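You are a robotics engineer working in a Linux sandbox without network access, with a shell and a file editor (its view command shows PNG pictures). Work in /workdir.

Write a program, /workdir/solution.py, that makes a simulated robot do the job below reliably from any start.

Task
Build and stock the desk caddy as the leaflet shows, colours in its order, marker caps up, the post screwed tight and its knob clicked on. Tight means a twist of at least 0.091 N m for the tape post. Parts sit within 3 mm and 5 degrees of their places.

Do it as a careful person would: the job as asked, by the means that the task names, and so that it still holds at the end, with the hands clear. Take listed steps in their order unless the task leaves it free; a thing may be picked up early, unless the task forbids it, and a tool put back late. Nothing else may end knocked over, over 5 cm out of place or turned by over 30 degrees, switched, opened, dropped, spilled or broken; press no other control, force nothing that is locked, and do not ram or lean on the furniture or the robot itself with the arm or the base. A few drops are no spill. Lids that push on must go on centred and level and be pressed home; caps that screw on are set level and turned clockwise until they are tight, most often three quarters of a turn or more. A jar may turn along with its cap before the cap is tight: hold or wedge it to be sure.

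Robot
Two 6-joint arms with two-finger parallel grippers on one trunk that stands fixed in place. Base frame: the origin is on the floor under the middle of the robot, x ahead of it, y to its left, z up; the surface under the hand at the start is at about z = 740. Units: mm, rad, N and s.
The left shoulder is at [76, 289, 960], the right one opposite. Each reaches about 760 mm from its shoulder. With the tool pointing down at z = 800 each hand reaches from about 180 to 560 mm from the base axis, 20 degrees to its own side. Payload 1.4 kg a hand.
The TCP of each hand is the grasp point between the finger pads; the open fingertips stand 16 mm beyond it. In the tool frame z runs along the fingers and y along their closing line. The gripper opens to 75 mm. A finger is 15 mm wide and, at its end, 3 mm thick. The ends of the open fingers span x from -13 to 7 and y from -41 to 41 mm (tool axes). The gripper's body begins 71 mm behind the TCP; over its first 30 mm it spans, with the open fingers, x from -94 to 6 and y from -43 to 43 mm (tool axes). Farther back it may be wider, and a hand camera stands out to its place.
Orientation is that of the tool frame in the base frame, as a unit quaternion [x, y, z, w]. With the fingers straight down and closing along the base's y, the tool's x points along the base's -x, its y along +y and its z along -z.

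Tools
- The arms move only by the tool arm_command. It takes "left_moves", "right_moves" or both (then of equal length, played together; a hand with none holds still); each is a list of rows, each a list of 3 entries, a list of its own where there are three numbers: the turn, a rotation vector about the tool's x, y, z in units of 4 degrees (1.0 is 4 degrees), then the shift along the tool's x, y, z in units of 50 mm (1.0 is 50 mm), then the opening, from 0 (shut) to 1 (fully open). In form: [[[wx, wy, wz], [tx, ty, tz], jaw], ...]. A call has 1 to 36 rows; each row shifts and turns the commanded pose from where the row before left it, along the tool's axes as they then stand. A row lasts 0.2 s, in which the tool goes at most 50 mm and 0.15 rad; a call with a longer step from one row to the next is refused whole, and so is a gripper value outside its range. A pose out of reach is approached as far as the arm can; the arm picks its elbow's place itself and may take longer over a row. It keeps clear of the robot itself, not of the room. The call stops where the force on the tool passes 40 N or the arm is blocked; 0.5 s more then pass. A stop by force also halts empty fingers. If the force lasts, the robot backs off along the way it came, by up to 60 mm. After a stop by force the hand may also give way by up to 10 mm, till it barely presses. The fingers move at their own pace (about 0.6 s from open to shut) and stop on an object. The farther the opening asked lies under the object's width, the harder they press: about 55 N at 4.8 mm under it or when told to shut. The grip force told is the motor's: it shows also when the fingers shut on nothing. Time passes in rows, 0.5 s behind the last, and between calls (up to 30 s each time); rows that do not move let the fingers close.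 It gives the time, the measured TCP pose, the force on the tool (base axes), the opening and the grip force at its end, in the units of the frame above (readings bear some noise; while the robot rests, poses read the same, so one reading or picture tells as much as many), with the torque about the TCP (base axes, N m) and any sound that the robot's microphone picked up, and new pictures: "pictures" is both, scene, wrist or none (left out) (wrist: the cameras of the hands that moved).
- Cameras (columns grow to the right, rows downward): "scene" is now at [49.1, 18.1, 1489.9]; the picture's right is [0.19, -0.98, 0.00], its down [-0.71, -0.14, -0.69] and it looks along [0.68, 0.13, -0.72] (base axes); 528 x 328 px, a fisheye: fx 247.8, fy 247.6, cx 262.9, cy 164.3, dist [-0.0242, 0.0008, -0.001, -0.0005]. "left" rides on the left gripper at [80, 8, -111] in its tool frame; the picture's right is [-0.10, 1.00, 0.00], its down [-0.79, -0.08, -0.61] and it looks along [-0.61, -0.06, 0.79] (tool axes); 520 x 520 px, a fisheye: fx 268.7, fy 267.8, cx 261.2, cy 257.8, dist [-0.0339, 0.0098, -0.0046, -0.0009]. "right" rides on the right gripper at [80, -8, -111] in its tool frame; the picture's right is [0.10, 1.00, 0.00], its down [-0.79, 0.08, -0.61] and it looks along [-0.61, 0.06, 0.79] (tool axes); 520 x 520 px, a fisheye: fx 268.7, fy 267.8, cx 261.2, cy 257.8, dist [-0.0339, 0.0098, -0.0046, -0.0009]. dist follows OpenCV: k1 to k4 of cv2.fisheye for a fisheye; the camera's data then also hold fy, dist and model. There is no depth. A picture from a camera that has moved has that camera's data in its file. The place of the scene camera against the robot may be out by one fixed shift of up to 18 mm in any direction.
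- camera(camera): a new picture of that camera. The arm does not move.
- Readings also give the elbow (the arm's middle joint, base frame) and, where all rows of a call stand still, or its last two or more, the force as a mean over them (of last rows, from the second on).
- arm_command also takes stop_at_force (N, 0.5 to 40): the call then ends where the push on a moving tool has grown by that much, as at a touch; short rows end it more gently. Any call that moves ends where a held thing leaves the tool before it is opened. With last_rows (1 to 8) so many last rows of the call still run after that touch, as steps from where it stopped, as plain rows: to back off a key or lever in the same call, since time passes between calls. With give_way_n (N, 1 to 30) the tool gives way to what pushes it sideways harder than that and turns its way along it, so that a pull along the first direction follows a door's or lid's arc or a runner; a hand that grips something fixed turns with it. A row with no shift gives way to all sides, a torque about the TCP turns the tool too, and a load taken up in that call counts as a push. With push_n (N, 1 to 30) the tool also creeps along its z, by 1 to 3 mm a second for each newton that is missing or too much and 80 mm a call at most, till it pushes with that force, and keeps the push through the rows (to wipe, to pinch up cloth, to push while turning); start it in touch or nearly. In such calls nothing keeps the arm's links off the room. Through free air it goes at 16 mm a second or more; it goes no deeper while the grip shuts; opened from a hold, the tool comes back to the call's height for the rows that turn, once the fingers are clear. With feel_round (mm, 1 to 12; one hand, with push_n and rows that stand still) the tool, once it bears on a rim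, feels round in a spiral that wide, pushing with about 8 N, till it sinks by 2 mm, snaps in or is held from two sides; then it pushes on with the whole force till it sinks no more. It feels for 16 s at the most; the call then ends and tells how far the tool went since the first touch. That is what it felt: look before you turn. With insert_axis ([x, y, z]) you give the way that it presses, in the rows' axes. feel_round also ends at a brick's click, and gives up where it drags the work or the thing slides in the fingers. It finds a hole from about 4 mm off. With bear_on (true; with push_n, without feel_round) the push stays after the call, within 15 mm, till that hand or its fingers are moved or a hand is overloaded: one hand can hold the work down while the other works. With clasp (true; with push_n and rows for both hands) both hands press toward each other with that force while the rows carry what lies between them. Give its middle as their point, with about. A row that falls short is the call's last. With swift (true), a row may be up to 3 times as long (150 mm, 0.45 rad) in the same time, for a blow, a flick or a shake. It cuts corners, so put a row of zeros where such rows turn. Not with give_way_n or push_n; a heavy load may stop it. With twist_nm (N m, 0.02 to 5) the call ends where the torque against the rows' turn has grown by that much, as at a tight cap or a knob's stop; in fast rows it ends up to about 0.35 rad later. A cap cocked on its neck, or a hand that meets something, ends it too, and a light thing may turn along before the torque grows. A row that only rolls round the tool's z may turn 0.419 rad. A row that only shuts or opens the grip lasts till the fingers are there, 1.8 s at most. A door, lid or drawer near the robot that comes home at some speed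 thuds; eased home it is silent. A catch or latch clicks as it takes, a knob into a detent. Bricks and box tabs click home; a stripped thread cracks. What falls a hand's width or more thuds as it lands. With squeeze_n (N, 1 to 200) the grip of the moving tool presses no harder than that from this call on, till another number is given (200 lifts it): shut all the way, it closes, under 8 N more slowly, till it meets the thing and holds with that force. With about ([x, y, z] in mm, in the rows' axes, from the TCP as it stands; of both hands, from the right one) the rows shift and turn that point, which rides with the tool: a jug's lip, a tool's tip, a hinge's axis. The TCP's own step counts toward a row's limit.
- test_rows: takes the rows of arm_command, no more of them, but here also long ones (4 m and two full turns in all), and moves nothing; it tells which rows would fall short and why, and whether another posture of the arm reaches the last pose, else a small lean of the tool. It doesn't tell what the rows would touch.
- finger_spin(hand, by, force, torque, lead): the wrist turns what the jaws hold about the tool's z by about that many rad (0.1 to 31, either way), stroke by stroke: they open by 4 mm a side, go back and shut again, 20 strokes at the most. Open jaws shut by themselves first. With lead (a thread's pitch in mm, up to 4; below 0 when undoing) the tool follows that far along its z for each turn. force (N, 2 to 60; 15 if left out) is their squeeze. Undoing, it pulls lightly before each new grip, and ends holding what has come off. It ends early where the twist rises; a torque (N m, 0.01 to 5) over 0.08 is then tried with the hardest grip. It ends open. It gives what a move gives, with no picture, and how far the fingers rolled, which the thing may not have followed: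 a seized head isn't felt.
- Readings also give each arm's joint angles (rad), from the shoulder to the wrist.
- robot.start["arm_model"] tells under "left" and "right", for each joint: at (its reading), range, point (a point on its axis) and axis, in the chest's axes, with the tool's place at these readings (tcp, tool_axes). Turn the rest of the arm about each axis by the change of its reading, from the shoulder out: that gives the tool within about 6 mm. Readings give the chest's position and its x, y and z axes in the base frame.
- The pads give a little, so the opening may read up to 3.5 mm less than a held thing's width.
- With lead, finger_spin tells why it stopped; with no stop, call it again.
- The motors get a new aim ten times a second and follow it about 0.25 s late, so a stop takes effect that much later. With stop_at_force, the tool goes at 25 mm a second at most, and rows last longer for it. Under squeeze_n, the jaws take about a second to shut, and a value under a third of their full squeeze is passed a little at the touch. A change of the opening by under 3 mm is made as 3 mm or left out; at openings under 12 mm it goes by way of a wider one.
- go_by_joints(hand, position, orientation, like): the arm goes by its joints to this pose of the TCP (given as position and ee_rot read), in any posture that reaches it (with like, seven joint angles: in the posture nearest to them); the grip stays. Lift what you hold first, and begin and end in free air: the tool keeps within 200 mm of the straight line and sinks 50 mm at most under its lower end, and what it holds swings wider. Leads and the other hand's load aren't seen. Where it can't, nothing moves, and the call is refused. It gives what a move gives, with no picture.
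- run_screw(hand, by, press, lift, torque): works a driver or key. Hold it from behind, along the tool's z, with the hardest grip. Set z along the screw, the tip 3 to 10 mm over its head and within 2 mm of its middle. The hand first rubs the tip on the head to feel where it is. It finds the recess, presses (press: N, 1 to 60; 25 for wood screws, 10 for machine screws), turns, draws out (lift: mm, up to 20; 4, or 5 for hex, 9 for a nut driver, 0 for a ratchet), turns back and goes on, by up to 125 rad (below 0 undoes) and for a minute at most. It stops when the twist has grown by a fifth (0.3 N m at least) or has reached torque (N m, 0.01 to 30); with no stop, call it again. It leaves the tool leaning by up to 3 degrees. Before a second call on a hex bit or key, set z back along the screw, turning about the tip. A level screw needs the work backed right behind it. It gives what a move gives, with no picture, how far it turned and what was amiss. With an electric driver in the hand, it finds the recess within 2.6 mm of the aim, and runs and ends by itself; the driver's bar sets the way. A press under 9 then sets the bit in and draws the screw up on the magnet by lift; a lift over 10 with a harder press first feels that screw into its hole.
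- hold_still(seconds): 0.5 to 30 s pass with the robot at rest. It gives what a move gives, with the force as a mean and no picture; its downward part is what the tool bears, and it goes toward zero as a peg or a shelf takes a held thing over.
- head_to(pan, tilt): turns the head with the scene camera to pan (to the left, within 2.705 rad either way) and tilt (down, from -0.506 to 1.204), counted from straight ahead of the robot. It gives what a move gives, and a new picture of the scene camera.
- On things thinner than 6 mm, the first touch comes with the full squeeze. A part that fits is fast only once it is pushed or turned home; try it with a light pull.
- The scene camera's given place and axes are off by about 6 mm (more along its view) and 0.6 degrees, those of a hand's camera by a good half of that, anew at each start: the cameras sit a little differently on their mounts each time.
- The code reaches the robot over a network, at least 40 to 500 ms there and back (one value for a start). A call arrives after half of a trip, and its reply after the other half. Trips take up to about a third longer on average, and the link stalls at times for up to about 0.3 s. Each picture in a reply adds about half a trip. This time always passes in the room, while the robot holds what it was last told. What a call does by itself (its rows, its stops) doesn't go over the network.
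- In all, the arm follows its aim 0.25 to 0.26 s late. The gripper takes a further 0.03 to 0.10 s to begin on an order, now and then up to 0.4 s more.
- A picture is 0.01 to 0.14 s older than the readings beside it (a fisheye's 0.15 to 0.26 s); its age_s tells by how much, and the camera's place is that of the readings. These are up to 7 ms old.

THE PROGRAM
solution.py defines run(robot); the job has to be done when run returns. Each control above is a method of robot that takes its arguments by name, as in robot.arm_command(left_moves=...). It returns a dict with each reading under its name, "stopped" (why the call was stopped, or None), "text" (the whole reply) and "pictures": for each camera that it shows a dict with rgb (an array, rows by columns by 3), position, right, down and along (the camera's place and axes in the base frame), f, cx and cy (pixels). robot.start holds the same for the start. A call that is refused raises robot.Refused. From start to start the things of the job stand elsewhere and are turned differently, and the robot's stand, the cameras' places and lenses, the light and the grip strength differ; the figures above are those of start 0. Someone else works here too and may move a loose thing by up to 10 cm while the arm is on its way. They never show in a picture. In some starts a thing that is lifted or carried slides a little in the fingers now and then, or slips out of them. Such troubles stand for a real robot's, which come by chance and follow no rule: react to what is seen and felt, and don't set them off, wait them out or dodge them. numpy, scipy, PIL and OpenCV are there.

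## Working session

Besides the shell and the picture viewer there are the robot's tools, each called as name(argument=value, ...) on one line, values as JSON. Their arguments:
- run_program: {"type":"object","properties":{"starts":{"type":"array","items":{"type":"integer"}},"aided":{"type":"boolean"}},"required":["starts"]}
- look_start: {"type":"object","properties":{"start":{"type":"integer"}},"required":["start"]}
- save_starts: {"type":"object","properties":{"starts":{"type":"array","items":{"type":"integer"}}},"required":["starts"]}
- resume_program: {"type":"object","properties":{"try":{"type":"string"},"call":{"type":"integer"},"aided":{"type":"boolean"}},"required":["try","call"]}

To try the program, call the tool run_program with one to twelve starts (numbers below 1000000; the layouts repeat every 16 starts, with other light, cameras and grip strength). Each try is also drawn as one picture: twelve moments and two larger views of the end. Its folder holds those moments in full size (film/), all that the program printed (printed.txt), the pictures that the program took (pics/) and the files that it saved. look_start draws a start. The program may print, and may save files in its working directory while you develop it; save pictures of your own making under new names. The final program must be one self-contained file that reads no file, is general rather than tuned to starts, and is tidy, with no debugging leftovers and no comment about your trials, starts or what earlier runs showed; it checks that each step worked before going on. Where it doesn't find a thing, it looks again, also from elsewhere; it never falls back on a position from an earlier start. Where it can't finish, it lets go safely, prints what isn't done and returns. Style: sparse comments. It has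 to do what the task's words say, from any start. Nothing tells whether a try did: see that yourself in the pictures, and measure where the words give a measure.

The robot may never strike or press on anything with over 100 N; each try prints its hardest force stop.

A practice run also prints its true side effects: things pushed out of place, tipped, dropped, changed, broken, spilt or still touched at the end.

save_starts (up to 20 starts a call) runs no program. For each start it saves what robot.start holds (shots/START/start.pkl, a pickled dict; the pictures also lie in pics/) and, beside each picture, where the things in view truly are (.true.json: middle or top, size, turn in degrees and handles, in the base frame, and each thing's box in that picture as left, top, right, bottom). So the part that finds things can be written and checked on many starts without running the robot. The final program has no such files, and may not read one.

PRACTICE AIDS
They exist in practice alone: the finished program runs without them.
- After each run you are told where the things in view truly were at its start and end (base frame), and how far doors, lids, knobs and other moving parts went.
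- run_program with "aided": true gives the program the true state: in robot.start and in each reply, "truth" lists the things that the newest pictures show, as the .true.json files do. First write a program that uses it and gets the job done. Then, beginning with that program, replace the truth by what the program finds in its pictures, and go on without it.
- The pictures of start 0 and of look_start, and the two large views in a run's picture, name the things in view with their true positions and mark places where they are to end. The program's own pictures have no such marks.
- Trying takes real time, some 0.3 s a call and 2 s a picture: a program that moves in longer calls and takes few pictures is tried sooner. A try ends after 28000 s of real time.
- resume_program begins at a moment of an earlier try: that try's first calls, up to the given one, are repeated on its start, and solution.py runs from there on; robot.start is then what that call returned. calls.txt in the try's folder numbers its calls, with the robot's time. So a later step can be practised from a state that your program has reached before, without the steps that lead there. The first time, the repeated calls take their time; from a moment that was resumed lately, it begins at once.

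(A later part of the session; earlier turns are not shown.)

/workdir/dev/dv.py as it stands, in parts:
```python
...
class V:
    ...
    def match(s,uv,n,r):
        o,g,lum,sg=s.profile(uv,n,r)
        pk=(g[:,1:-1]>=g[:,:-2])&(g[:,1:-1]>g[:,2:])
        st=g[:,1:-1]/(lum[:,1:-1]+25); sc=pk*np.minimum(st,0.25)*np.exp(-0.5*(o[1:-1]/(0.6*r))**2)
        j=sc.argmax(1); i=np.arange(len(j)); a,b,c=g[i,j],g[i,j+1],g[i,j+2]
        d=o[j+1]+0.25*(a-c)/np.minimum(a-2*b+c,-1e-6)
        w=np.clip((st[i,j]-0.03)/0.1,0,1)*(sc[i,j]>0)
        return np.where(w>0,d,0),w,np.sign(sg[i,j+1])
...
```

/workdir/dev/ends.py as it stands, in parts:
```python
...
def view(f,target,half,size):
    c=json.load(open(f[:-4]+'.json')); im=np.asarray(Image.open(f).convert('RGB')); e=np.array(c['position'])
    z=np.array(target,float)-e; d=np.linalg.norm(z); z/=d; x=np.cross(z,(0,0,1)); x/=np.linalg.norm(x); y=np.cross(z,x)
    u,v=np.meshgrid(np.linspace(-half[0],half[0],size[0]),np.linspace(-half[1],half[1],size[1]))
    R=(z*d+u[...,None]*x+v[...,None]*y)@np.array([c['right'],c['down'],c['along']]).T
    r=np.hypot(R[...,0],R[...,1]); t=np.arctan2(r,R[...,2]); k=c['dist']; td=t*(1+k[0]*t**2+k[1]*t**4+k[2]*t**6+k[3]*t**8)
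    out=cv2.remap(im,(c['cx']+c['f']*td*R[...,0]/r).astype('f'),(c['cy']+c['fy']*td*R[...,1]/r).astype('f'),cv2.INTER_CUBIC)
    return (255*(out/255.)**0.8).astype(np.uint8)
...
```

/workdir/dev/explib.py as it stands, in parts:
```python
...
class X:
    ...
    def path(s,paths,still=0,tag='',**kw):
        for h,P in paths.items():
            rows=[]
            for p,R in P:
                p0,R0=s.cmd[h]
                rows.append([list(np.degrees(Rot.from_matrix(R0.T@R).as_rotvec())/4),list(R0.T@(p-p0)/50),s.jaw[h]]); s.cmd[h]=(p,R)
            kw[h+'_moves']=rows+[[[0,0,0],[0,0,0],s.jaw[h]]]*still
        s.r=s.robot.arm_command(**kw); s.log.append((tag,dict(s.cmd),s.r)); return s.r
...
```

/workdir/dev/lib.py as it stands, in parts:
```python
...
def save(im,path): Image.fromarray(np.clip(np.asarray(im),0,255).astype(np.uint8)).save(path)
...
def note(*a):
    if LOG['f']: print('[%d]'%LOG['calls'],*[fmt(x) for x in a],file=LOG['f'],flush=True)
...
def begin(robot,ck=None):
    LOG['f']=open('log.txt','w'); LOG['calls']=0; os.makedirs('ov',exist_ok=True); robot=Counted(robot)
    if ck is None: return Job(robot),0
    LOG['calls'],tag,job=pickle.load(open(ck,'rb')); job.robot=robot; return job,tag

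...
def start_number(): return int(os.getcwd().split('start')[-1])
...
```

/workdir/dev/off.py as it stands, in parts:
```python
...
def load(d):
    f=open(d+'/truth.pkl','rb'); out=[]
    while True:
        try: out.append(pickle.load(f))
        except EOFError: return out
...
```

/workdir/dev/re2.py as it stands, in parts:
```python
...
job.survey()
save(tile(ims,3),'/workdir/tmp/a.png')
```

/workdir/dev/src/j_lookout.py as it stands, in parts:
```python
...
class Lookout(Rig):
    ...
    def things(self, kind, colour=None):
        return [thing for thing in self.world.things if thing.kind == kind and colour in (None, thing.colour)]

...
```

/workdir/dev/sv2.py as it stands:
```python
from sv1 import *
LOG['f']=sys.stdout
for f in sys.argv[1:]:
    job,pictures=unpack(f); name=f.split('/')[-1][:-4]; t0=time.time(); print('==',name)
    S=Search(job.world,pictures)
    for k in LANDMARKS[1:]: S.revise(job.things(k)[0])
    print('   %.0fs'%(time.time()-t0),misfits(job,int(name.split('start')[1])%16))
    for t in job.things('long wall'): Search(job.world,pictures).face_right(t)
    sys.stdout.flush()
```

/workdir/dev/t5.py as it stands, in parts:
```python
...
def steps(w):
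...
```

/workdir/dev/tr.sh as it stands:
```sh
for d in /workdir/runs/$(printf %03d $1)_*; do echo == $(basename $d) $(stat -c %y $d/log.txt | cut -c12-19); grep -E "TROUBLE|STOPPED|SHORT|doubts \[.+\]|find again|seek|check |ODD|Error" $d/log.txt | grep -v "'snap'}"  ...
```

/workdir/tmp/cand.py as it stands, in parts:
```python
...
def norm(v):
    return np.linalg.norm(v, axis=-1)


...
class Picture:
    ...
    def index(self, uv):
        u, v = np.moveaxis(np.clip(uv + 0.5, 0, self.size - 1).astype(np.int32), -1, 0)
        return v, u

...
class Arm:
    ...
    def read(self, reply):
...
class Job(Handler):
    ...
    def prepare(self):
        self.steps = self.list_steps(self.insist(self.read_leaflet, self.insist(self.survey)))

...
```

```bash
cd /workdir; cat dev/err.py; cat dev/ends.py; head -3 tmp/ends49_50.txt
```

```text
import numpy as np,sys
G=-37.3; S=np.array((-81.7,-52.6,-23.6,81.7))+G; PX=(S[2]+S[3])/2
W=[[(G,25),(G,-25)],[(s,0) for s in S],[(PX,0)],[(PX+h,0) for h in(-32,0,32)],[((S[0]+S[1])/2,0),((S[1]+S[2])/2,0)],[(106.5,0)]]
A=[]
for line in open(sys.argv[1]):
    s,t=line.split(':'); g=[np.array(p.split(),float) for p in t.split('|')]; b=g[0]
    def errs(yaw):
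        a=np.radians(yaw); R=np.array([[np.cos(a),-np.sin(a)],[np.sin(a),np.cos(a)]]); out=[]
        for p,w in zip(g[1:],W):
            d=((p.reshape(-1,2)-b[:2])@R)[:,None]-np.array(w); k=np.linalg.norm(d,axis=-1).argmin(1); out.append(d[np.arange(len(d)),k][np.argsort(k,kind='stable')])
        return out
    yaw=min(b[2]+np.linspace(-.5,.5,11),key=lambda y:sum((e**2).sum() for i,e in enumerate(errs(y)) if i in(0,1,5)))
    e=errs(yaw); f=lambda E:' '.join('(%4.1f %4.1f)'%tuple(v) for v in E)
    print(s,'cross x',' '.join('%4.1f'%v for v in e[1][:,0]),'| plate',f(e[2]),'| mk',f(e[3]),'| memo',f(e[4]),'| worst %.1f'%max(np.linalg.norm(E,axis=1).max() for E in e))
    A.append(np.r_[e[1],e[2],e[3],e[4],e[5].mean(0)[None]])
A=np.array(A); np.set_printoptions(precision=1,suppress=True,linewidth=200); print('cross x4, plate, markers x3, memos x2, rolls\nmean',A.mean(0).T,'\nsd',A.std(0).T,sep='\n')
import glob,json,sys,numpy as np,cv2
from PIL import Image,ImageDraw
POST={312:(412,-141),313:(515,-2),314:(447,153),315:(522,-128),320:(407,-138),321:(487,-109),323:(502,-26),324:(492,-85),326:(502,-6),327:(555,-184),329:(513,1),331:(519,-127)}
BASE={312:(421,-35),313:(501,103),314:(435,48),315:(532,-22),320:(403,-32),321:(474,-4),323:(528,77),324:(470,19),326:(488,98),327:(551,-78),329:(500,106),331:(530,-21)}
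def view(f,target,half,size):
    c=json.load(open(f[:-4]+'.json')); im=np.asarray(Image.open(f).convert('RGB')); e=np.array(c['position'])
    z=np.array(target,float)-e; d=np.linalg.norm(z); z/=d; x=np.cross(z,(0,0,1)); x/=np.linalg.norm(x); y=np.cross(z,x)
    u,v=np.meshgrid(np.linspace(-half[0],half[0],size[0]),np.linspace(-half[1],half[1],size[1]))
    R=(z*d+u[...,None]*x+v[...,None]*y)@np.array([c['right'],c['down'],c['along']]).T
    r=np.hypot(R[...,0],R[...,1]); t=np.arctan2(r,R[...,2]); k=c['dist']; td=t*(1+k[0]*t**2+k[1]*t**4+k[2]*t**6+k[3]*t**8)
    out=cv2.remap(im,(c['cx']+c['f']*td*R[...,0]/r).astype('f'),(c['cy']+c['fy']*td*R[...,1]/r).astype('f'),cv2.INTER_CUBIC)
    return (255*(out/255.)**0.8).astype(np.uint8)
starts=list(map(int,sys.argv[1:])); W=Image.new('RGB',(1500,290*len(starts)))
for j,s in enumerate(starts):
    fs=sorted(glob.glob(f'runs/050_start{s}/pics/*.png'),key=lambda f:int(f.split('/')[-1].split('_')[0]))[-3:]
    for i,f in enumerate(fs):
        W.paste(Image.fromarray(view(f,(*BASE[s],800),(175,102),(500,290))),(500*i,290*j)); ImageDraw.Draw(W).text((500*i+4,290*j+4),f'{s} {f.split("/")[-1]}',fill='red')
W.save('tmp/a.png')
300:467 129 -99|448 171 498 162|459 86 476 190 481 218 486 247|468 139|473 170 468 139 463 107|482 233 478 203|449 24 449 25 450 25
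301:470 -36 -96|449 4 499 -1|481 83 479 54 476 26 465 -80|471 -28|474 4 471 -28 468 -61|479 70 476 40|459 -141 460 -141 460 -142
302:464 99 -102|447 141|488 215 482 187 476 158 454 55|465 107|472 138 466 107 458 76|485 201 479 173|442 -6 443 -5 441 -6 442 -5
```

```bash
cd /workdir; cat > tmp/ends55.txt <<'EOF'
432:401 -33 -89|376 4 426 5|402 -77 400 28 399 57 399 86|401 -25|400 7 401 -25 402 -57|399 71 400 42|403 -139 404 -139 403 -139
433:476 -2 -83|447 31 497 38|482 -46 468 58 465 87 461 116|476 6|471 38 475 6 480 -26|462 102 466 72|490 -108 491 -108 491 -107
434:419 -137 -90|394 -100 444 -99|420 -181 419 -76 418 -47 418 -18|419 -129|418 -97 419 -129 419 -161|417 -31 417 -60|421 -243 420 -244 421 -243
435:535 72 -107|522 115 570 100|521 30 553 131 561 158 570 185|537 81|546 111 536 81 527 50|565 172 556 145|503 -30 504 -29 504 -29
436:469 20 -78|437 52 486 62|479 -23 456 80 450 108 444 137|467 28|460 59 467 28 474 -3|445 123 452 95|492 -84 492 -83 491 -83
437:490 33 -82|460 66 510 73|496 -12 482 93 478 122 474 151|489 42|484 73 489 41 494 10|476 137 478 107|505 -72 505 -72 505 -73
438:489 98 -84|460 132|494 54 482 159 478 187 475 216|488 106|484 138 487 106 492 74|476 202 479 173|501 -8 501 -7 501 -7 501 -8
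440:419 -37 -96|399 3 448 -2|432 81 429 52 426 24 415 -81|420 -28|424 4 420 -28 417 -60|429 68 428 38|407 -143 409 -143 408 -143
441:500 102 -86|473 137 523 141|492 221 494 192 496 163 503 58|500 110|498 142 500 110 502 78|492 206 494 177|507 -5 507 -4 507 -4
442:435 46 84|406 12 456 7|440 91 429 -14 426 -43 423 -72|435 39|432 7 434 39 437 71|423 -58 426 -27|446 152 447 152 447 152
443:532 -21 -95|560 14 510 18|529 -66 537 40 540 69 542 97|533 -14|535 19 533 -14 531 -46|539 82 537 54|525 -127 524 -127 524 -127
EOF
python dev/err.py tmp/ends55.txt
cat > dev/ends2.py <<'EOF'
# python dev/ends2.py RUN FILE: the last three pictures of each try, aimed at the caddy
import sys,re
src=open('/workdir/dev/ends.py').read(); exec(src[:src.index('starts=')])
rows=[(int(l.split(':')[0]),list(map(float,l.split(':')[1].split('|')[0].split()))) for l in open(sys.argv[2])]
W=Image.new('RGB',(4*440,250*((len(rows)+1)//2)))
for j,(s,b) in enumerate(rows):
    fs=sorted(glob.glob(f'/workdir/runs/{sys.argv[1]}_start{s}/pics/*.png'),key=lambda f:int(f.split('/')[-1].split('_')[0]))[-3:]
    a=np.radians(b[2]); post=np.array([b[0]+106*np.cos(a),b[1]+106*np.sin(a),800])
    fs.sort(key=lambda f:np.linalg.norm(np.array(json.load(open(f[:-4]+'.json'))['position'])-post))
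    for i,f in enumerate((fs[0],fs[2])):
        at=(440*(i+2*(j%2)),250*(j//2)); W.paste(Image.fromarray(view(f,(b[0],b[1],805),(175,100),(440,250))),at); ImageDraw.Draw(W).text((at[0]+4,at[1]+4),f'{s} {f.split("/")[-1]}',fill='red')
W.save('/workdir/tmp/a.png')
EOF
python dev/ends2.py 055 tmp/ends55.txt
```

```text
432 cross x -0.0 -0.1 -0.1 -0.4 | plate ( 0.3  0.2) | mk ( 0.2 -0.2) ( 0.3  0.2) ( 0.3  0.5) | memo ( 0.4 -0.0) ( 0.4  0.4) | worst 1.1
433 cross x  0.1  0.2  0.4  0.0 | plate ( 0.3  1.0) | mk (-0.1  0.3) ( 0.2  0.1) ( 0.6  0.8) | memo (-0.5 -0.3) ( 0.7 -0.3) | worst 1.2
434 cross x -0.0 -0.1 -0.1 -0.4 | plate ( 0.3  0.1) | mk ( 0.2 -0.7) ( 0.3  0.1) ( 0.2 -0.2) | memo (-1.6 -1.1) (-1.6 -1.3) | worst 2.1
435 cross x  0.7  0.1 -0.8 -0.1 | plate (-0.9 -0.8) | mk (-0.3 -1.0) (-0.6 -1.7) (-0.4 -1.1) | memo ( 0.1 -0.9) (-0.5 -1.5) | worst 1.8
436 cross x -0.6 -0.1 -0.5 -0.3 | plate ( 0.0 -0.3) | mk ( 0.2 -0.6) ( 0.0 -0.3) (-0.2  0.0) | memo (-1.3 -1.7) (-1.5 -0.8) | worst 2.1
437 cross x -0.1  0.1  0.4  1.0 | plate (-0.8  0.2) | mk (-0.2 -0.4) ( 0.2  0.1) (-0.4  0.8) | memo (-0.5  0.4) ( 0.5 -1.7) | worst 1.8
438 cross x  0.2  0.2 -0.5 -0.1 | plate ( 0.2 -0.1) | mk (-0.1 -0.4) ( 0.1 -1.1) ( 0.4  0.3) | memo (-0.4 -1.1) (-0.2 -1.4) | worst 1.5
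440 cross x  0.3  0.3 -0.5 -0.2 | plate (-0.8  0.0) | mk (-1.0  0.6) (-0.8  0.0) (-0.7  0.5) | memo (-1.0 -1.2) (-0.1  1.0) | worst 1.6
441 cross x -0.3 -0.3 -0.2 -0.3 | plate ( 0.3  0.5) | mk ( 0.2  0.7) ( 0.3  0.5) ( 0.3  0.4) | memo ( 0.1 -1.1) ( 0.2 -1.0) | worst 1.1
442 cross x  0.4  0.4  0.6  0.9 | plate ( 1.3 -0.7) | mk ( 1.2 -1.2) ( 1.2  0.3) ( 1.3  0.7) | memo (-0.2  0.9) ( 1.9  1.2) | worst 2.2
443 cross x  0.6 -0.5 -0.3  0.7 | plate ( 1.2  0.4) | mk ( 0.1 -0.1) ( 1.2  0.4) ( 1.3  1.0) | memo ( 1.2 -1.1) ( 0.2 -0.9) | worst 1.6
cross x4, plate, markers x3, memos x2, rolls
mean
[[ 0.1  0.  -0.2  0.1  0.1  0.1  0.2  0.3 -0.3 -0.  -0.2]
 [ 0.1  0.   0.1  0.1  0.1 -0.3 -0.1  0.3 -0.7 -0.6  0.3]]

sd
[[0.4 0.3 0.4 0.5 0.7 0.5 0.6 0.6 0.8 0.9 0.3]
 [0.4 0.5 0.3 0.5 0.5 0.6 0.6 0.6 0.8 1.  0.3]]
```

View /workdir/tmp/a.png

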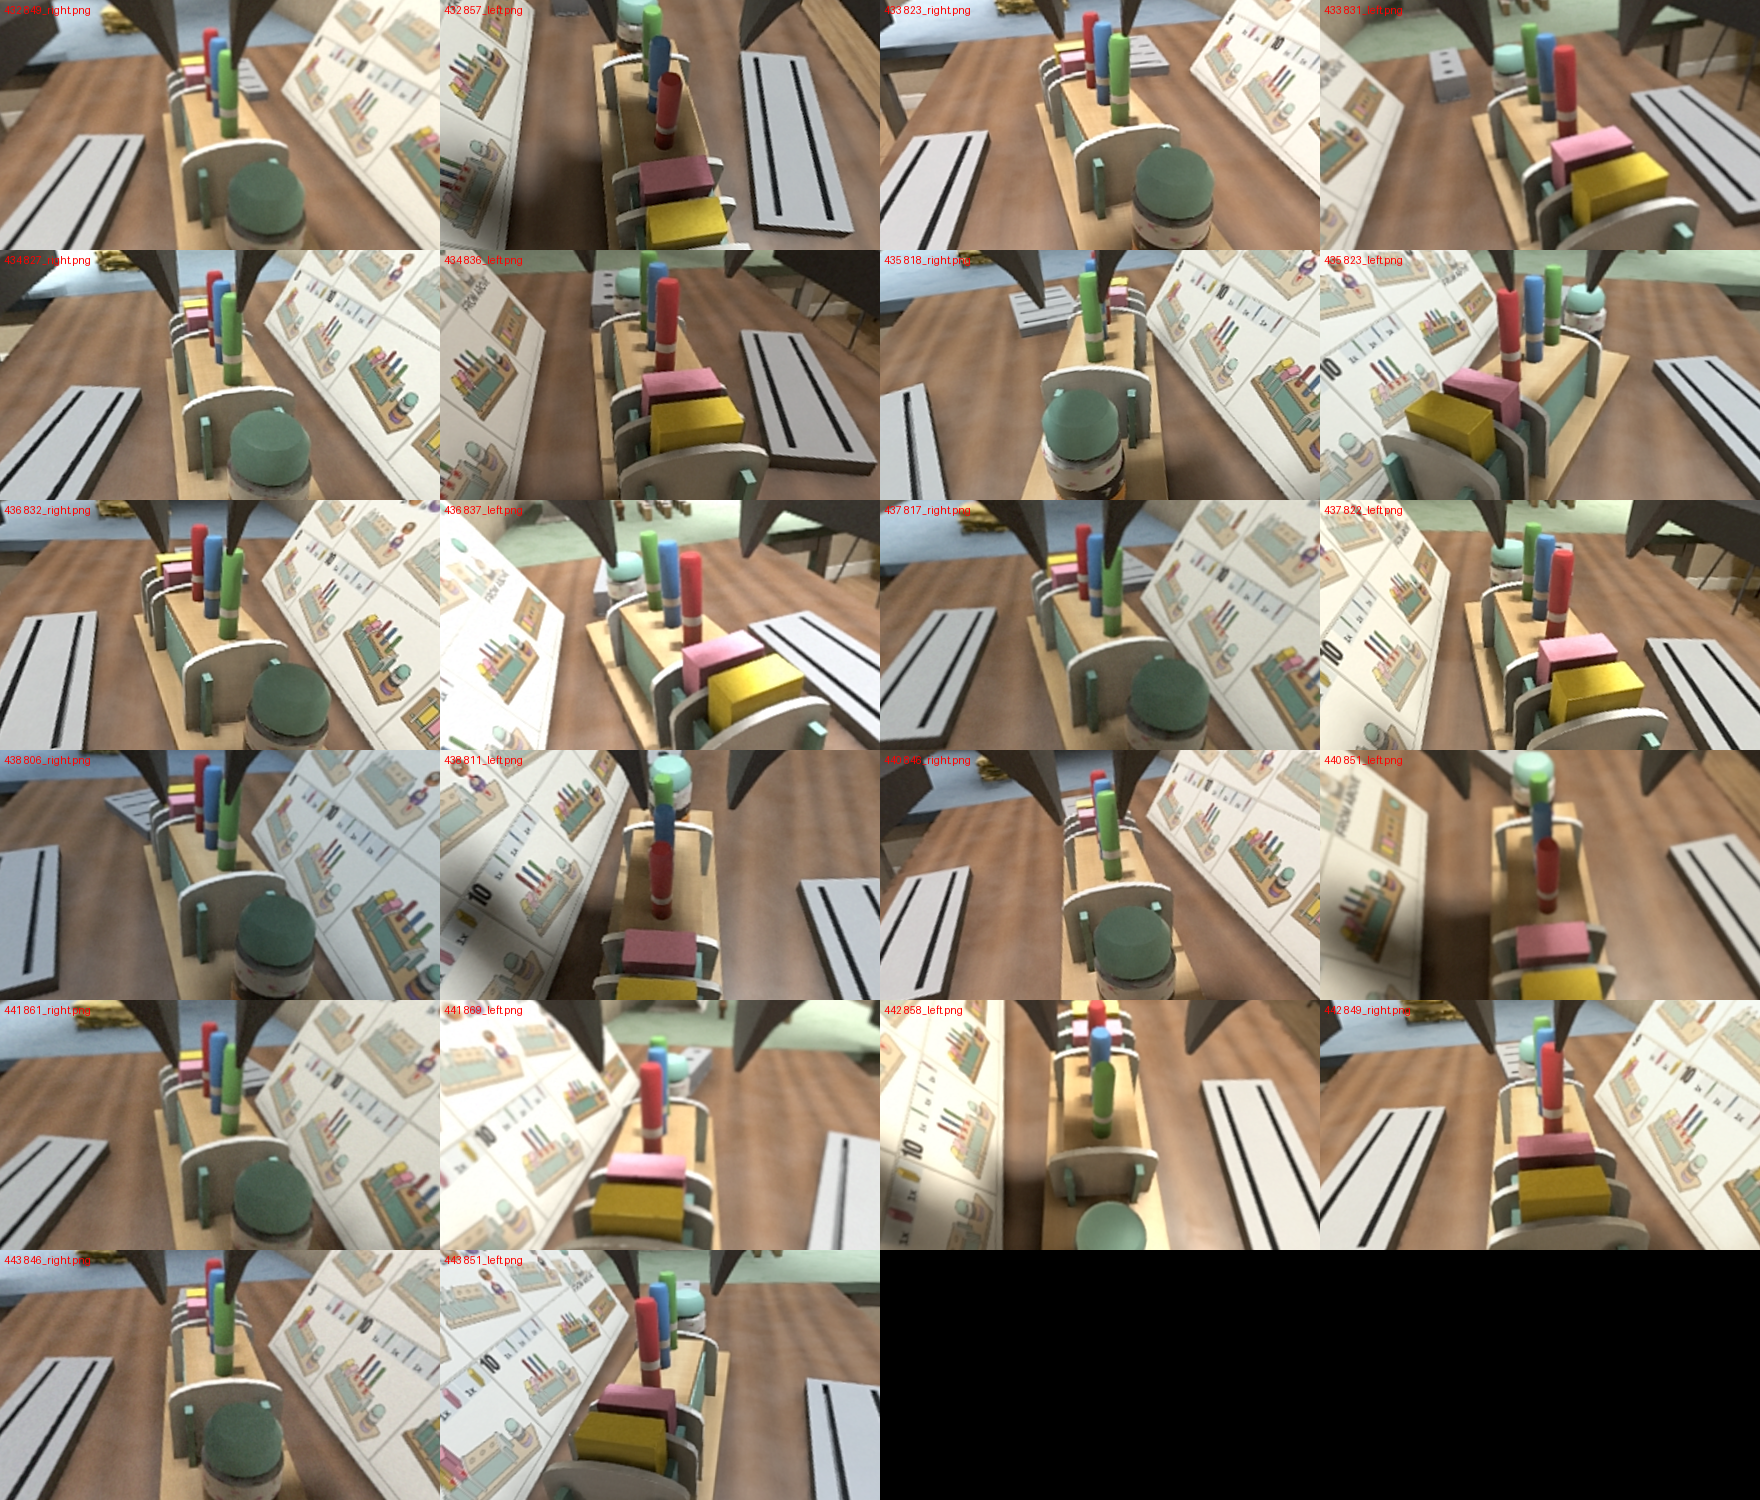

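```bash
cd /workdir; sleep 560; cat tmp/sv_[ab].txt | wc -l; pgrep -f sv1.py
```

```text
35
8421
8425
```

```bash
cd /workdir; for i in $(seq 56); do pgrep -f "python sv1.py" >/dev/null || break; sleep 10; done; cat tmp/sv_[ab].txt | grep -v "^05[356]" | tr -d "'{}" | cut -c1-130
```

```text
052_start413 137s base: 0.2, long wall: 0.6, cross wall: 0.6, plate: 0.8, marker: 0.7, memo: 3.2, roll: 1.5
052_start410 93s base: 0.5, long wall: 0.6, cross wall: 0.6, plate: 0.6, marker: 0.7, memo: 1.5, roll: 3.9
052_start407 76s base: 0.1, long wall: 0.8, cross wall: 1.7, plate: 0.8, marker: 0.7, memo: 2.2, roll: 4.8
052_start405 150s base: 0.3, long wall: 0.6, cross wall: 0.7, plate: 0.5, marker: 0.8, memo: 1.5, roll: 1.3
052_start403 94s base: 0.3, long wall: 0.6, cross wall: 0.8, plate: 0.1, marker: 0.8, memo: 2.1, roll: 5.5
052_start401 97s base: 0.1, long wall: 41.4, cross wall: 0.6, plate: 0.2, marker: 0.8, memo: 0.9, roll: 2.1
052_start411 124s base: 0.5, long wall: 0.7, cross wall: 0.7, plate: 0.3, marker: 0.9, memo: 1.1, roll: 3.8
052_start409 74s base: 0.5, long wall: 0.5, cross wall: 0.7, plate: 0.7, marker: 0.9, memo: 2.0, roll: 2.6
052_start406 101s base: 0.3, long wall: 0.7, cross wall: 0.6, plate: 0.6, marker: 0.4, memo: 2.6, roll: 110.5
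052_start404 105s base: 0.7, long wall: 0.4, cross wall: 1.1, plate: 0.4, marker: 0.8, memo: 2.3, roll: 2.6
052_start402 99s base: 0.8, long wall: 1.0, cross wall: 0.5, plate: 0.1, marker: 1.0, memo: 1.5, roll: 4.0
052_start400 87s base: 0.4, long wall: 0.7, cross wall: 0.6, plate: 0.3, marker: 0.9, memo: 1.3, roll: 1.5
```

```bash
cd /workdir; head -32 runs/052_start401/log.txt | cut -c1-150; echo; head -22 runs/052_start406/log.txt | cut -c1-150; cd dev; bash tr.sh 52 6 | grep -A6 "401\|406"; export OMP_NUM_THREADS=1 OPENBLAS_NUM_THREADS=1; python sv2.py ../tmp/sv/052_start401.pkl
```

```text
[5] find leaflet (46.4)
[5] find base (51.5)
[5] find long rack (30.6)
[5] find cross rack (29.1)
[5] find marker rack (26.4)
[5] find plate (47.7)
[33] find memo (56.0 47.3)
[33] find knob (60.2)
[33] find post (29.1)
[33] find roll (58.3 54.9 53.3 41.2)
[33] ends post 9.03 0.31
[33] ends long wall -2.05 4.52
[33] ends long wall 0.63 16.65
[33] leaflet {'roll': (['purple', 'orange', 'black', 'white'], np.float64(0.34992174704869594)), 'memo': (['yellow', 'pink'], np.float64(1.07555114587
[33] === checkpoint 0
[34] plan long wall left 1.53 lean 30.00 (-0.5 0.0 49.9) None 
[37]   sight long wall <e0.89 c0.55 s0.67 n299>
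[39]   sight long wall <e0.84 c0.44 s0.68 n291>
[40]    settle (0.6 -0.2 -0.2)
[40]   at grasp (0.0 0.6 0.3 0.1 0.0 -0.1)
[41]   width 4.00 grip 59.10
[43]   held <e0.88 c0.14 s0.55 n241> width 4.00 (-0.0 -0.0 -0.3 0.1 0.1 0.1)
[46]   sight base <e0.86 c0.63 s0.75 n501>
[46]   approach <e0.89 c0.50 s0.55 n241> (0.9 -1.8 12.3 -0.3 0.1 -0.1) grip (-0.0 -0.1 -0.2 0.1 0.1 0.1)
[48]   sight base <e0.87 c0.56 s0.75 n500>
[48]   approach <e0.90 c0.49 s0.56 n243> (0.7 -3.0 -0.3 -0.4 0.2 -0.2) grip (0.0 -0.1 -0.2 0.1 0.2 0.1)
[49]   ready (-2.3 0.1 -1.9 -0.0 0.2 -0.1)
[50]   touch -1.59 (2.3 0.1 4.1)
[52]   entry 6.00 (1.8 0.4 0.1) (3.2 -1.0 2.4)
[53]   level (-0.0 0.6 -0.3 0.1 0.2 0.1) force (3.0 -2.7 4.5)
[54]   seen (1.1 0.1 -1.1 -0.2 -0.5 0.2) force (2.2 -2.8 4.4)
[58]   sight long wall <e0.79 c0.40 s0.72 n275>

[5] find leaflet (60.0)
[5] find base (53.6)
[5] find long rack (28.7)
[5] find cross rack (28.7)
[5] find marker rack (24.6)
[5] find plate (43.7)
[33] find memo (51.4 50.0)
[33] find knob (63.9)
[33] find post (44.9)
[33] find roll (56.7 54.3 51.7 22.6)
[33] ends post 33.96 -1.83
[33] ends long wall 0.32 22.04
[33] ends long wall 0.19 22.06
[33] leaflet {'roll': (['purple', 'orange', 'black', 'white'], np.float64(0.814784505665302)), 'memo': (['yellow', 'pink'], np.float64(4.7318122585614
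[33] === checkpoint 0
[34] plan long wall left 1.75 lean 10.00 (1.8 0.0 50.7) None 
[37]   sight long wall <e0.75 c0.79 s0.80 n279>
[39]   sight long wall <e0.77 c0.69 s0.80 n271>
[40]    settle (-0.9 -0.4 -0.8)
[40]   at grasp (-0.1 -1.0 0.9 0.3 0.3 -0.2)
[41]   width 4.00 grip 50.20
[43]   held <e0.82 c0.88 s0.67 n256> width 4.00 (0.5 -0.1 -0.7 -0.0 0.2 -0.0)
== 052_start401 09:30:01
[511] TROUBLE the purple roll is not where it was
[530] find again purple roll (0.5) (1.0 -0.0 0.0 322.9 0.0 1.0 0.0 -232.2 0.0 0.0 1.0 740.0)
== 052_start402 09:54:57
[792] doubts ['purple roll']
[811] find again purple roll (0.1 0.1 0.1 0.1 0.1 0.1 0.1 0.1) False
[844] find again purple roll (0.2) (0.1 1.0 0.1 253.5 -0.2 -0.1 1.0 550.5 1.0 -0.1 0.2 761.9)
--
== 052_start406 09:32:11
[533] TROUBLE no hand can bring the black roll
[548] find again black roll (0.3) (1.0 0.0 0.0 645.0 -0.0 1.0 0.0 -224.0 0.0 0.0 1.0 740.0)
== 052_start407 09:35:15
[234] ODD {'stopped in row 7 (left hand)': 'the held thing left the tool; the commanded pose is now the measured one'}
[234] STOPPED stopped in row 7 (left hand): the held thing left the tool; the commanded pose is now the measured one
[234] TROUBLE the plate has slipped out of the hand
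== 052_start401
[0] revise base 63.97 (63.5 47.0 55.0 45.8 45.9) (0.6 36.4 15.8 37.9 46.0)
[0] revise long rack 42.77 (42.6 40.8 27.7 39.3 41.0) (0.6 1.7 24.9 9.4 3.4)
[0] revise cross rack 34.32 (33.2 22.0 22.2 13.9 34.5) (1.1 37.8 38.0 76.2 1.2)
[0] revise marker rack 36.69 (35.9 34.5 37.0 14.7 5.9) (0.4 12.2 6.1 9.8 26.5)
[0] revise plate 41.92 (43.0 38.0 16.7 17.4 16.6) (1.2 4.1 18.5 26.6 26.8)
   49s {'base': 0.1, 'long wall': 41.4, 'cross wall': 0.6, 'plate': 0.2, 'marker': 0.8, 'memo': 0.9, 'roll': 2.1}
[0] ends long wall -1.75 3.86
[0] ends long wall 0.26 15.67
```

```bash
cd /workdir/dev; for i in $(seq 40); do pgrep -f "python sv1.py" >/dev/null || break; sleep 10; done; cat ../tmp/sv_[ab].txt | grep  "^05[01]" | tr -d "'{}" | cut -c1-130; export OMP_NUM_THREADS=1 OPENBLAS_NUM_THREADS=1; L=$(ls ../tmp/sv/*.pkl); (python sv2.py $(echo "$L" | awk 'NR%2==0') > ../tmp/sv2_a.txt 2>&1 &) ; (python sv2.py $(echo "$L" | awk 'NR%2==1') > ../tmp/sv2_b.txt 2>&1 &)
```

```text
051_start375 71s base: 0.3, long wall: 0.3, cross wall: 0.8, plate: 1.0, marker: 0.5, memo: 3.0, roll: 2.4
051_start343 68s base: 3.1, long wall: 1.9, cross wall: 2.6, plate: 0.5, marker: 1.2, memo: 9.3, roll: 1.8
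050_start331 103s base: 0.8, long wall: 0.8, cross wall: 0.7, plate: 0.2, marker: 0.5, memo: 1.7, roll: 1.3
051_start359 70s base: 1.6, long wall: 42.4, cross wall: 0.5, plate: 0.8, marker: 1.1, memo: 4.1, roll: 3.0
051_start327 110s base: 0.3, long wall: 0.4, cross wall: 0.6, plate: 0.6, marker: 0.5, memo: 0.8, roll: 1.0
```

```bash
sleep 570; cat /workdir/tmp/sv2_[ab].txt | grep -c ==
```

```text
16
```

```bash
cd /workdir; for i in $(seq 56); do pgrep -f "python sv2.py" >/dev/null || break; sleep 10; done; python - <<'EOF'
import re,numpy as np
R={}
for f in 'ab':
    for l in open(f'/workdir/tmp/sv2_{f}.txt'):
        if l.startswith('=='): name=l.split()[1]
        m=re.match(r'\[0\] revise (\D+) ([\d.]+) \((.*?)\) \((.*?)\)',l)
        if m:
            v=np.array(m[3].split(),float); r=v.max(initial=0)/float(m[2]); R.setdefault(m[1],[]).append(r)
            if r>1.08: print(name,l.strip())
        m=re.match(r'\[0\] ends long wall (\S+) (\S+)',l)
        if m and max(float(m[1]),float(m[2]))<8: print(name,l.strip())
        if 'Error' in l: print(l)
for k,v in R.items(): print(k,len(v),np.percentile(v,[0,10,50,90,100]).round(2))
EOF
cat tmp/sv_[ab].txt | grep  "^05[01]" | wc -l
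```

```text
052_start402 [0] revise long rack 32.85 (36.4 31.8 25.1 23.3 23.4) (1.0 1.4 14.9 19.6 24.7)
052_start401 [0] ends long wall -1.75 3.86
052_start403 [0] ends long wall 0.02 7.58
base 16 [0.99 0.99 1.   1.01 1.02]
long rack 16 [0.96 0.98 1.   1.04 1.11]
cross rack 16 [0.97 0.97 1.   1.02 1.03]
marker rack 15 [0.98 1.   1.01 1.03 1.05]
plate 15 [0.98 0.98 1.   1.01 1.03]
9
```

```bash
cd /workdir; ps aux | grep "sv[12].py" | grep -v grep | cut -c1-110; tail -3 tmp/sv2_a.txt tmp/sv2_b.txt | cut -c1-150; grep -c == tmp/sv2_[ab].txt; cat tmp/sv_[ab].txt | grep  "^050" | tr -d "'{}" | cut -c1-130
```

```text
tmp/sv2_a.txt:9
tmp/sv2_b.txt:8
050_start331 103s base: 0.8, long wall: 0.8, cross wall: 0.7, plate: 0.2, marker: 0.5, memo: 1.7, roll: 1.3
050_start327 238s base: 0.6, long wall: 0.6, cross wall: 0.5, plate: 1.0, marker: 3.0, memo: 2.4, roll: 6.6
050_start324 276s base: 0.7, long wall: 0.5, cross wall: 1.3, plate: 0.6, marker: 0.6, memo: 1.0, roll: 3.0
050_start329 222s base: 0.4, long wall: 0.5, cross wall: 0.8, plate: 0.6, marker: 0.8, memo: 1.6, roll: 1.5
050_start326 189s base: 0.3, long wall: 0.9, cross wall: 0.5, plate: 0.3, marker: 0.6, memo: 1.3, roll: 6.3tail: option used in invalid context -- 3
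```

```bash
cd /workdir; kill 8421 8425; for i in $(seq 57); do kill -0 8902 2>/dev/null || kill -0 8907 2>/dev/null || break; sleep 10; done; cat > dev/sv3.py <<'EOF'
import re,numpy as np
R={}
for f in 'ab':
    for l in open(f'/workdir/tmp/sv2_{f}.txt'):
        if l.startswith('=='): name=l.split()[1]
        m=re.match(r'\[0\] revise (\D+) ([\d.]+) \((.*?)\) \((.*?)\)',l)
        if m:
            v=np.array(m[3].split(),float); r=v.max(initial=0)/float(m[2]); R.setdefault(m[1],[]).append(r)
            if r>1.08 or '359' in name: print(name,l.strip())
        m=re.match(r'\[0\] ends long wall (\S+) (\S+)',l)
        if m and max(float(m[1]),float(m[2]))<8: print(name,l.strip())
        if 'Error' in l: print(l)
for k,v in R.items(): print(k,len(v),np.percentile(v,[0,10,50,90,100]).round(2))
EOF
python dev/sv3.py
```

```text
051_start359 [0] revise base 60.29 (59.6 59.4 59.2 51.8 55.3) (4.0 2.2 1.7 0.4 9.1)
051_start359 [0] revise long rack 42.36 (40.7 43.1 25.9 42.0 36.6) (2.7 3.7 17.7 3.9 11.8)
051_start359 [0] revise cross rack 32.13 (31.8 32.5 14.0 31.7 32.3) (0.9 1.9 23.0 3.9 3.6)
051_start359 [0] revise marker rack 39.57 (39.4 8.2 10.8 22.5 8.9) (0.1 23.7 19.0 14.6 33.2)
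051_start359 [0] revise plate 44.20 (44.9 42.1 21.0 19.0 16.8) (1.4 1.3 27.9 30.7 33.7)
052_start402 [0] revise long rack 32.85 (36.4 31.8 25.1 23.3 23.4) (1.0 1.4 14.9 19.6 24.7)
053_start416 [0] revise long rack 41.80 (45.5 43.6 36.1 21.0 23.7) (1.2 0.1 12.2 55.7 46.2)
055_start442 [0] ends long wall 0.53 5.69
052_start401 [0] ends long wall -1.75 3.86
052_start403 [0] ends long wall 0.02 7.58
052_start413 [0] ends long wall -0.55 7.43
055_start439 [0] revise long rack 29.60 (42.7 41.9 43.3 26.6 42.6) (16.1 21.9 16.9 36.2 21.5)
base 40 [0.99 0.99 1.   1.01 1.02]
long rack 40 [0.96 0.98 1.01 1.07 1.46]
cross rack 40 [0.94 0.97 1.01 1.03 1.05]
marker rack 40 [0.97 0.98 1.   1.03 1.05]
plate 40 [0.97 0.99 1.   1.01 1.03]
```

```bash
cd /workdir; cat > solution.py <<'EOF'
import sys; sys.path.insert(0,'/workdir/dev')
from lib import *
def run(robot):
    job,first=begin(robot)
    job.prepare()
    for k in {439:(0,1),435:(0,),442:(1,),436:(0,1)}[start_number()]:
        t=job.things('long wall')[k]; t.local=t.local@END_FOR_END['long wall']; note('TROUBLE (injected flip)',k)
    job.steps=job.steps[:4]
    job.run()
EOF
```

```text
(no output)
```

run_program(starts=[439,435,442,436])

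```text
start 439: the program ran to its end; ended at 750 s after 319 calls; force stops 0; side effects: none; picture: runs/058_start439/film.png
truly, at the start (base frame, mm): caddy base middle [544.0, -81.0, 753.0], turned -87.0 degrees; long caddy wall middle [367.0, 44.0, 772.0], turned -98.0 degrees; long caddy wall middle [409.0, 38.0, 772.0], turned -98.0 degrees; caddy cross wall middle [549.0, 266.0, 777.0], turned -3.0 degrees; caddy cross wall middle [547.0, 228.0, 777.0], turned -3.0 degrees; caddy cross wall middle [545.0, 190.0, 777.0], turned -3.0 degrees; caddy cross wall middle [544.0, 152.0, 777.0], turned -3.0 degrees; marker plate middle [647.0, 325.0, 748.0], turned 90.0 degrees; red felt marker middle [551.0, -367.0, 805.0], turned -78.0 degrees; blue felt marker middle [532.0, -277.0, 805.0], turned -78.0 degrees; green felt marker middle [542.0, -322.0, 805.0], turned -78.0 degrees; yellow memo block middle [455.0, 193.0, 779.0], turned 136.0 degrees; pink memo block middle [305.0, 233.0, 779.0], turned -168.0 degrees; purple tape roll middle [313.0, -372.0, 747.0], turned 59.0 degrees; orange tape roll middle [426.0, -177.0, 747.0], turned -135.0 degrees; black tape roll middle [355.0, -293.0, 747.0], turned 63.0 degrees
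truly, at the end (base frame, mm): caddy base middle [548.0, -80.0, 753.0], turned -87.0 degrees; long caddy wall middle [521.0, -43.0, 775.0], turned -87.0 degrees; long caddy wall middle [571.0, -41.0, 775.0], turned -87.0 degrees; caddy cross wall middle [542.0, 39.0, 787.0], turned 3.0 degrees; caddy cross wall middle [543.0, 10.0, 787.0], turned 3.0 degrees; caddy cross wall middle [544.0, 190.0, 777.0], turned -2.0 degrees; caddy cross wall middle [543.0, 152.0, 777.0], turned -2.0 degrees; marker plate middle [647.0, 325.0, 748.0], turned 90.0 degrees; red felt marker middle [551.0, -367.0, 805.0], turned -78.0 degrees; blue felt marker middle [532.0, -277.0, 805.0], turned -78.0 degrees; green felt marker middle [542.0, -322.0, 805.0], turned -78.0 degrees; yellow memo block middle [455.0, 193.0, 779.0], turned 136.0 degrees; pink memo block middle [305.0, 233.0, 779.0], turned -168.0 degrees; purple tape roll middle [313.0, -372.0, 747.0], turned 59.0 degrees; orange tape roll middle [426.0, -177.0, 747.0], turned -135.0 degrees; black tape roll middle [355.0, -293.0, 747.0], turned 63.0 degrees
The caddy is built and stocked.

start 435: the program ran to its end; ended at 440 s after 186 calls; force stops 0; side effects: none; picture: runs/058_start435/film.png
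truly, at the start (base frame, mm): caddy base middle [529.0, 76.0, 753.0], turned -104.0 degrees; long caddy wall middle [336.0, 41.0, 772.0], turned -72.0 degrees; long caddy wall middle [376.0, 54.0, 772.0], turned -72.0 degrees; caddy cross wall middle [494.0, 394.0, 777.0], turned 7.0 degrees; caddy cross wall middle [498.0, 357.0, 777.0], turned 7.0 degrees; caddy cross wall middle [503.0, 319.0, 777.0], turned 7.0 degrees; caddy cross wall middle [507.0, 281.0, 777.0], turned 7.0 degrees; marker plate middle [375.0, 381.0, 748.0], turned -77.0 degrees; red felt marker middle [558.0, -209.0, 805.0], turned -93.0 degrees; blue felt marker middle [563.0, -117.0, 805.0], turned -93.0 degrees; green felt marker middle [561.0, -163.0, 805.0], turned -93.0 degrees; yellow memo block middle [542.0, 464.0, 779.0], turned 6.0 degrees; pink memo block middle [390.0, 278.0, 779.0], turned -154.0 degrees; purple tape roll middle [476.0, -136.0, 747.0], turned 105.0 degrees; orange tape roll middle [379.0, -117.0, 747.0], turned 34.0 degrees; black tape roll middle [544.0, -336.0, 747.0], turned -42.0 degrees
truly, at the end (base frame, mm): caddy base middle [530.0, 78.0, 753.0], turned -104.0 degrees; long caddy wall middle [563.0, 108.0, 775.0], turned -104.0 degrees; long caddy wall middle [515.0, 120.0, 775.0], turned -104.0 degrees; caddy cross wall middle [493.0, 394.0, 777.0], turned 6.0 degrees; caddy cross wall middle [497.0, 357.0, 777.0], turned 6.0 degrees; caddy cross wall middle [551.0, 165.0, 787.0], turned -14.0 degrees; caddy cross wall middle [558.0, 193.0, 787.0], turned -14.0 degrees; marker plate middle [375.0, 381.0, 748.0], turned -77.0 degrees; red felt marker middle [558.0, -209.0, 805.0], turned -93.0 degrees; blue felt marker middle [563.0, -117.0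, 805.0], turned -93.0 degrees; green felt marker middle [561.0, -163.0, 805.0], turned -93.0 degrees; yellow memo block middle [542.0, 464.0, 779.0], turned 6.0 degrees; pink memo block middle [390.0, 278.0, 779.0], turned -154.0 degrees; purple tape roll middle [476.0, -136.0, 747.0], turned 105.0 degrees; orange tape roll middle [379.0, -117.0, 747.0], turned 34.0 degrees; black tape roll middle [544.0, -336.0, 747.0], turned -42.0 degrees
The caddy is built and stocked.

start 442: the program ran to its end; ended at 538 s after 223 calls; force stops 0; side effects: none; picture: runs/058_start442/film.png
truly, at the start (base frame, mm): caddy base middle [437.0, 44.0, 753.0], turned 84.0 degrees; long caddy wall middle [268.0, 89.0, 772.0], turned -97.0 degrees; long caddy wall middle [310.0, 83.0, 772.0], turned -97.0 degrees; caddy cross wall middle [461.0, 385.0, 777.0], turned 4.0 degrees; caddy cross wall middle [464.0, 347.0, 777.0], turned 4.0 degrees; caddy cross wall middle [466.0, 309.0, 777.0], turned 4.0 degrees; caddy cross wall middle [468.0, 271.0, 777.0], turned 4.0 degrees; marker plate middle [254.0, 288.0, 748.0], turned 47.0 degrees; red felt marker middle [426.0, -322.0, 805.0], turned -90.0 degrees; blue felt marker middle [425.0, -230.0, 805.0], turned -90.0 degrees; green felt marker middle [426.0, -276.0, 805.0], turned -90.0 degrees; yellow memo block middle [191.0, 102.0, 779.0], turned 175.0 degrees; pink memo block middle [295.0, 414.0, 779.0], turned -31.0 degrees; purple tape roll middle [341.0, -228.0, 747.0], turned 69.0 degrees; orange tape roll middle [328.0, -92.0, 747.0], turned 122.0 degrees; black tape roll middle [509.0, -352.0, 747.0], turned 114.0 degrees
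truly, at the end (base frame, mm): caddy base middle [436.0, 44.0, 753.0], turned 84.0 degrees; long caddy wall middle [408.0, 9.0, 775.0], turned 84.0 degrees; long caddy wall middle [457.0, 4.0, 775.0], turned 84.0 degrees; caddy cross wall middle [460.0, 385.0, 777.0], turned 3.0 degrees; caddy cross wall middle [463.0, 347.0, 777.0], turned 3.0 degrees; caddy cross wall middle [427.0, -46.0, 787.0], turned -6.0 degrees; caddy cross wall middle [424.0, -74.0, 787.0], turned -6.0 degrees; marker plate middle [254.0, 288.0, 748.0], turned 47.0 degrees; red felt marker middle [426.0, -322.0, 805.0], turned -90.0 degrees; blue felt marker middle [425.0, -230.0, 805.0], turned -90.0 degrees; green felt marker middle [426.0, -276.0, 805.0], turned -90.0 degrees; yellow memo block middle [191.0, 102.0, 779.0], turned 175.0 degrees; pink memo block middle [295.0, 414.0, 779.0], turned -31.0 degrees; purple tape roll middle [341.0, -228.0, 747.0], turned 69.0 degrees; orange tape roll middle [328.0, -92.0, 747.0], turned 122.0 degrees; black tape roll middle [509.0, -352.0, 747.0], turned 114.0 degrees
The caddy is built and stocked.

start 436: the program ran to its end; ended at 581 s after 189 calls; force stops 0; side effects: caddy long0 is still touched; picture: runs/058_start436/film.png
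truly, at the start (base frame, mm): caddy base middle [473.0, 23.0, 753.0], turned -76.0 degrees; long caddy wall middle [305.0, 50.0, 772.0], turned -84.0 degrees; long caddy wall middle [346.0, 55.0, 772.0], turned -84.0 degrees; caddy cross wall middle [499.0, 388.0, 777.0], turned 4.0 degrees; caddy cross wall middle [502.0, 350.0, 777.0], turned 4.0 degrees; caddy cross wall middle [505.0, 312.0, 777.0], turned 4.0 degrees; caddy cross wall middle [507.0, 275.0, 777.0], turned 4.0 degrees; marker plate middle [329.0, 331.0, 748.0], turned -155.0 degrees; red felt marker middle [499.0, -262.0, 805.0], turned -97.0 degrees; blue felt marker middle [511.0, -171.0, 805.0], turned -97.0 degrees; green felt marker middle [505.0, -216.0, 805.0], turned -97.0 degrees; yellow memo block middle [600.0, 333.0, 779.0], turned 58.0 degrees; pink memo block middle [323.0, 201.0, 779.0], turned 88.0 degrees; purple tape roll middle [724.0, -217.0, 747.0], turned 99.0 degrees; orange tape roll middle [375.0, -244.0, 747.0], turned -53.0 degrees; black tape roll middle [275.0, -138.0, 747.0], turned -121.0 degrees
truly, at the end (base frame, mm): caddy base middle [473.0, 25.0, 753.0], turned -76.0 degrees; long caddy wall middle [373.0, 96.0, 972.0], turned 1.0 degrees; long caddy wall middle [346.0, 55.0, 772.0], turned -84.0 degrees; caddy cross wall middle [499.0, 388.0, 777.0], turned 4.0 degrees; caddy cross wall middle [502.0, 350.0, 777.0], turned 4.0 degrees; caddy cross wall middle [505.0, 312.0, 777.0], turned 4.0 degrees; caddy cross wall middle [507.0, 275.0, 777.0], turned 4.0 degrees; marker plate middle [329.0, 331.0, 748.0], turned -155.0 degrees; red felt marker middle [499.0, -262.0, 805.0], turned -97.0 degrees; blue felt marker middle [511.0, -171.0, 805.0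], turned -97.0 degrees; green felt marker middle [505.0, -216.0, 805.0], turned -97.0 degrees; yellow memo block middle [600.0, 333.0, 779.0], turned 58.0 degrees; pink memo block middle [323.0, 201.0, 779.0], turned 88.0 degrees; purple tape roll middle [724.0, -217.0, 747.0], turned 99.0 degrees; orange tape roll middle [375.0, -244.0, 747.0], turned -53.0 degrees; black tape roll middle [275.0, -138.0, 747.0], turned -121.0 degrees
Giving up: no hand can bring the long wall
The left hand is not clear: there is no place for the long wall
Not done: long wall, long wall, cross wall, cross wall
```

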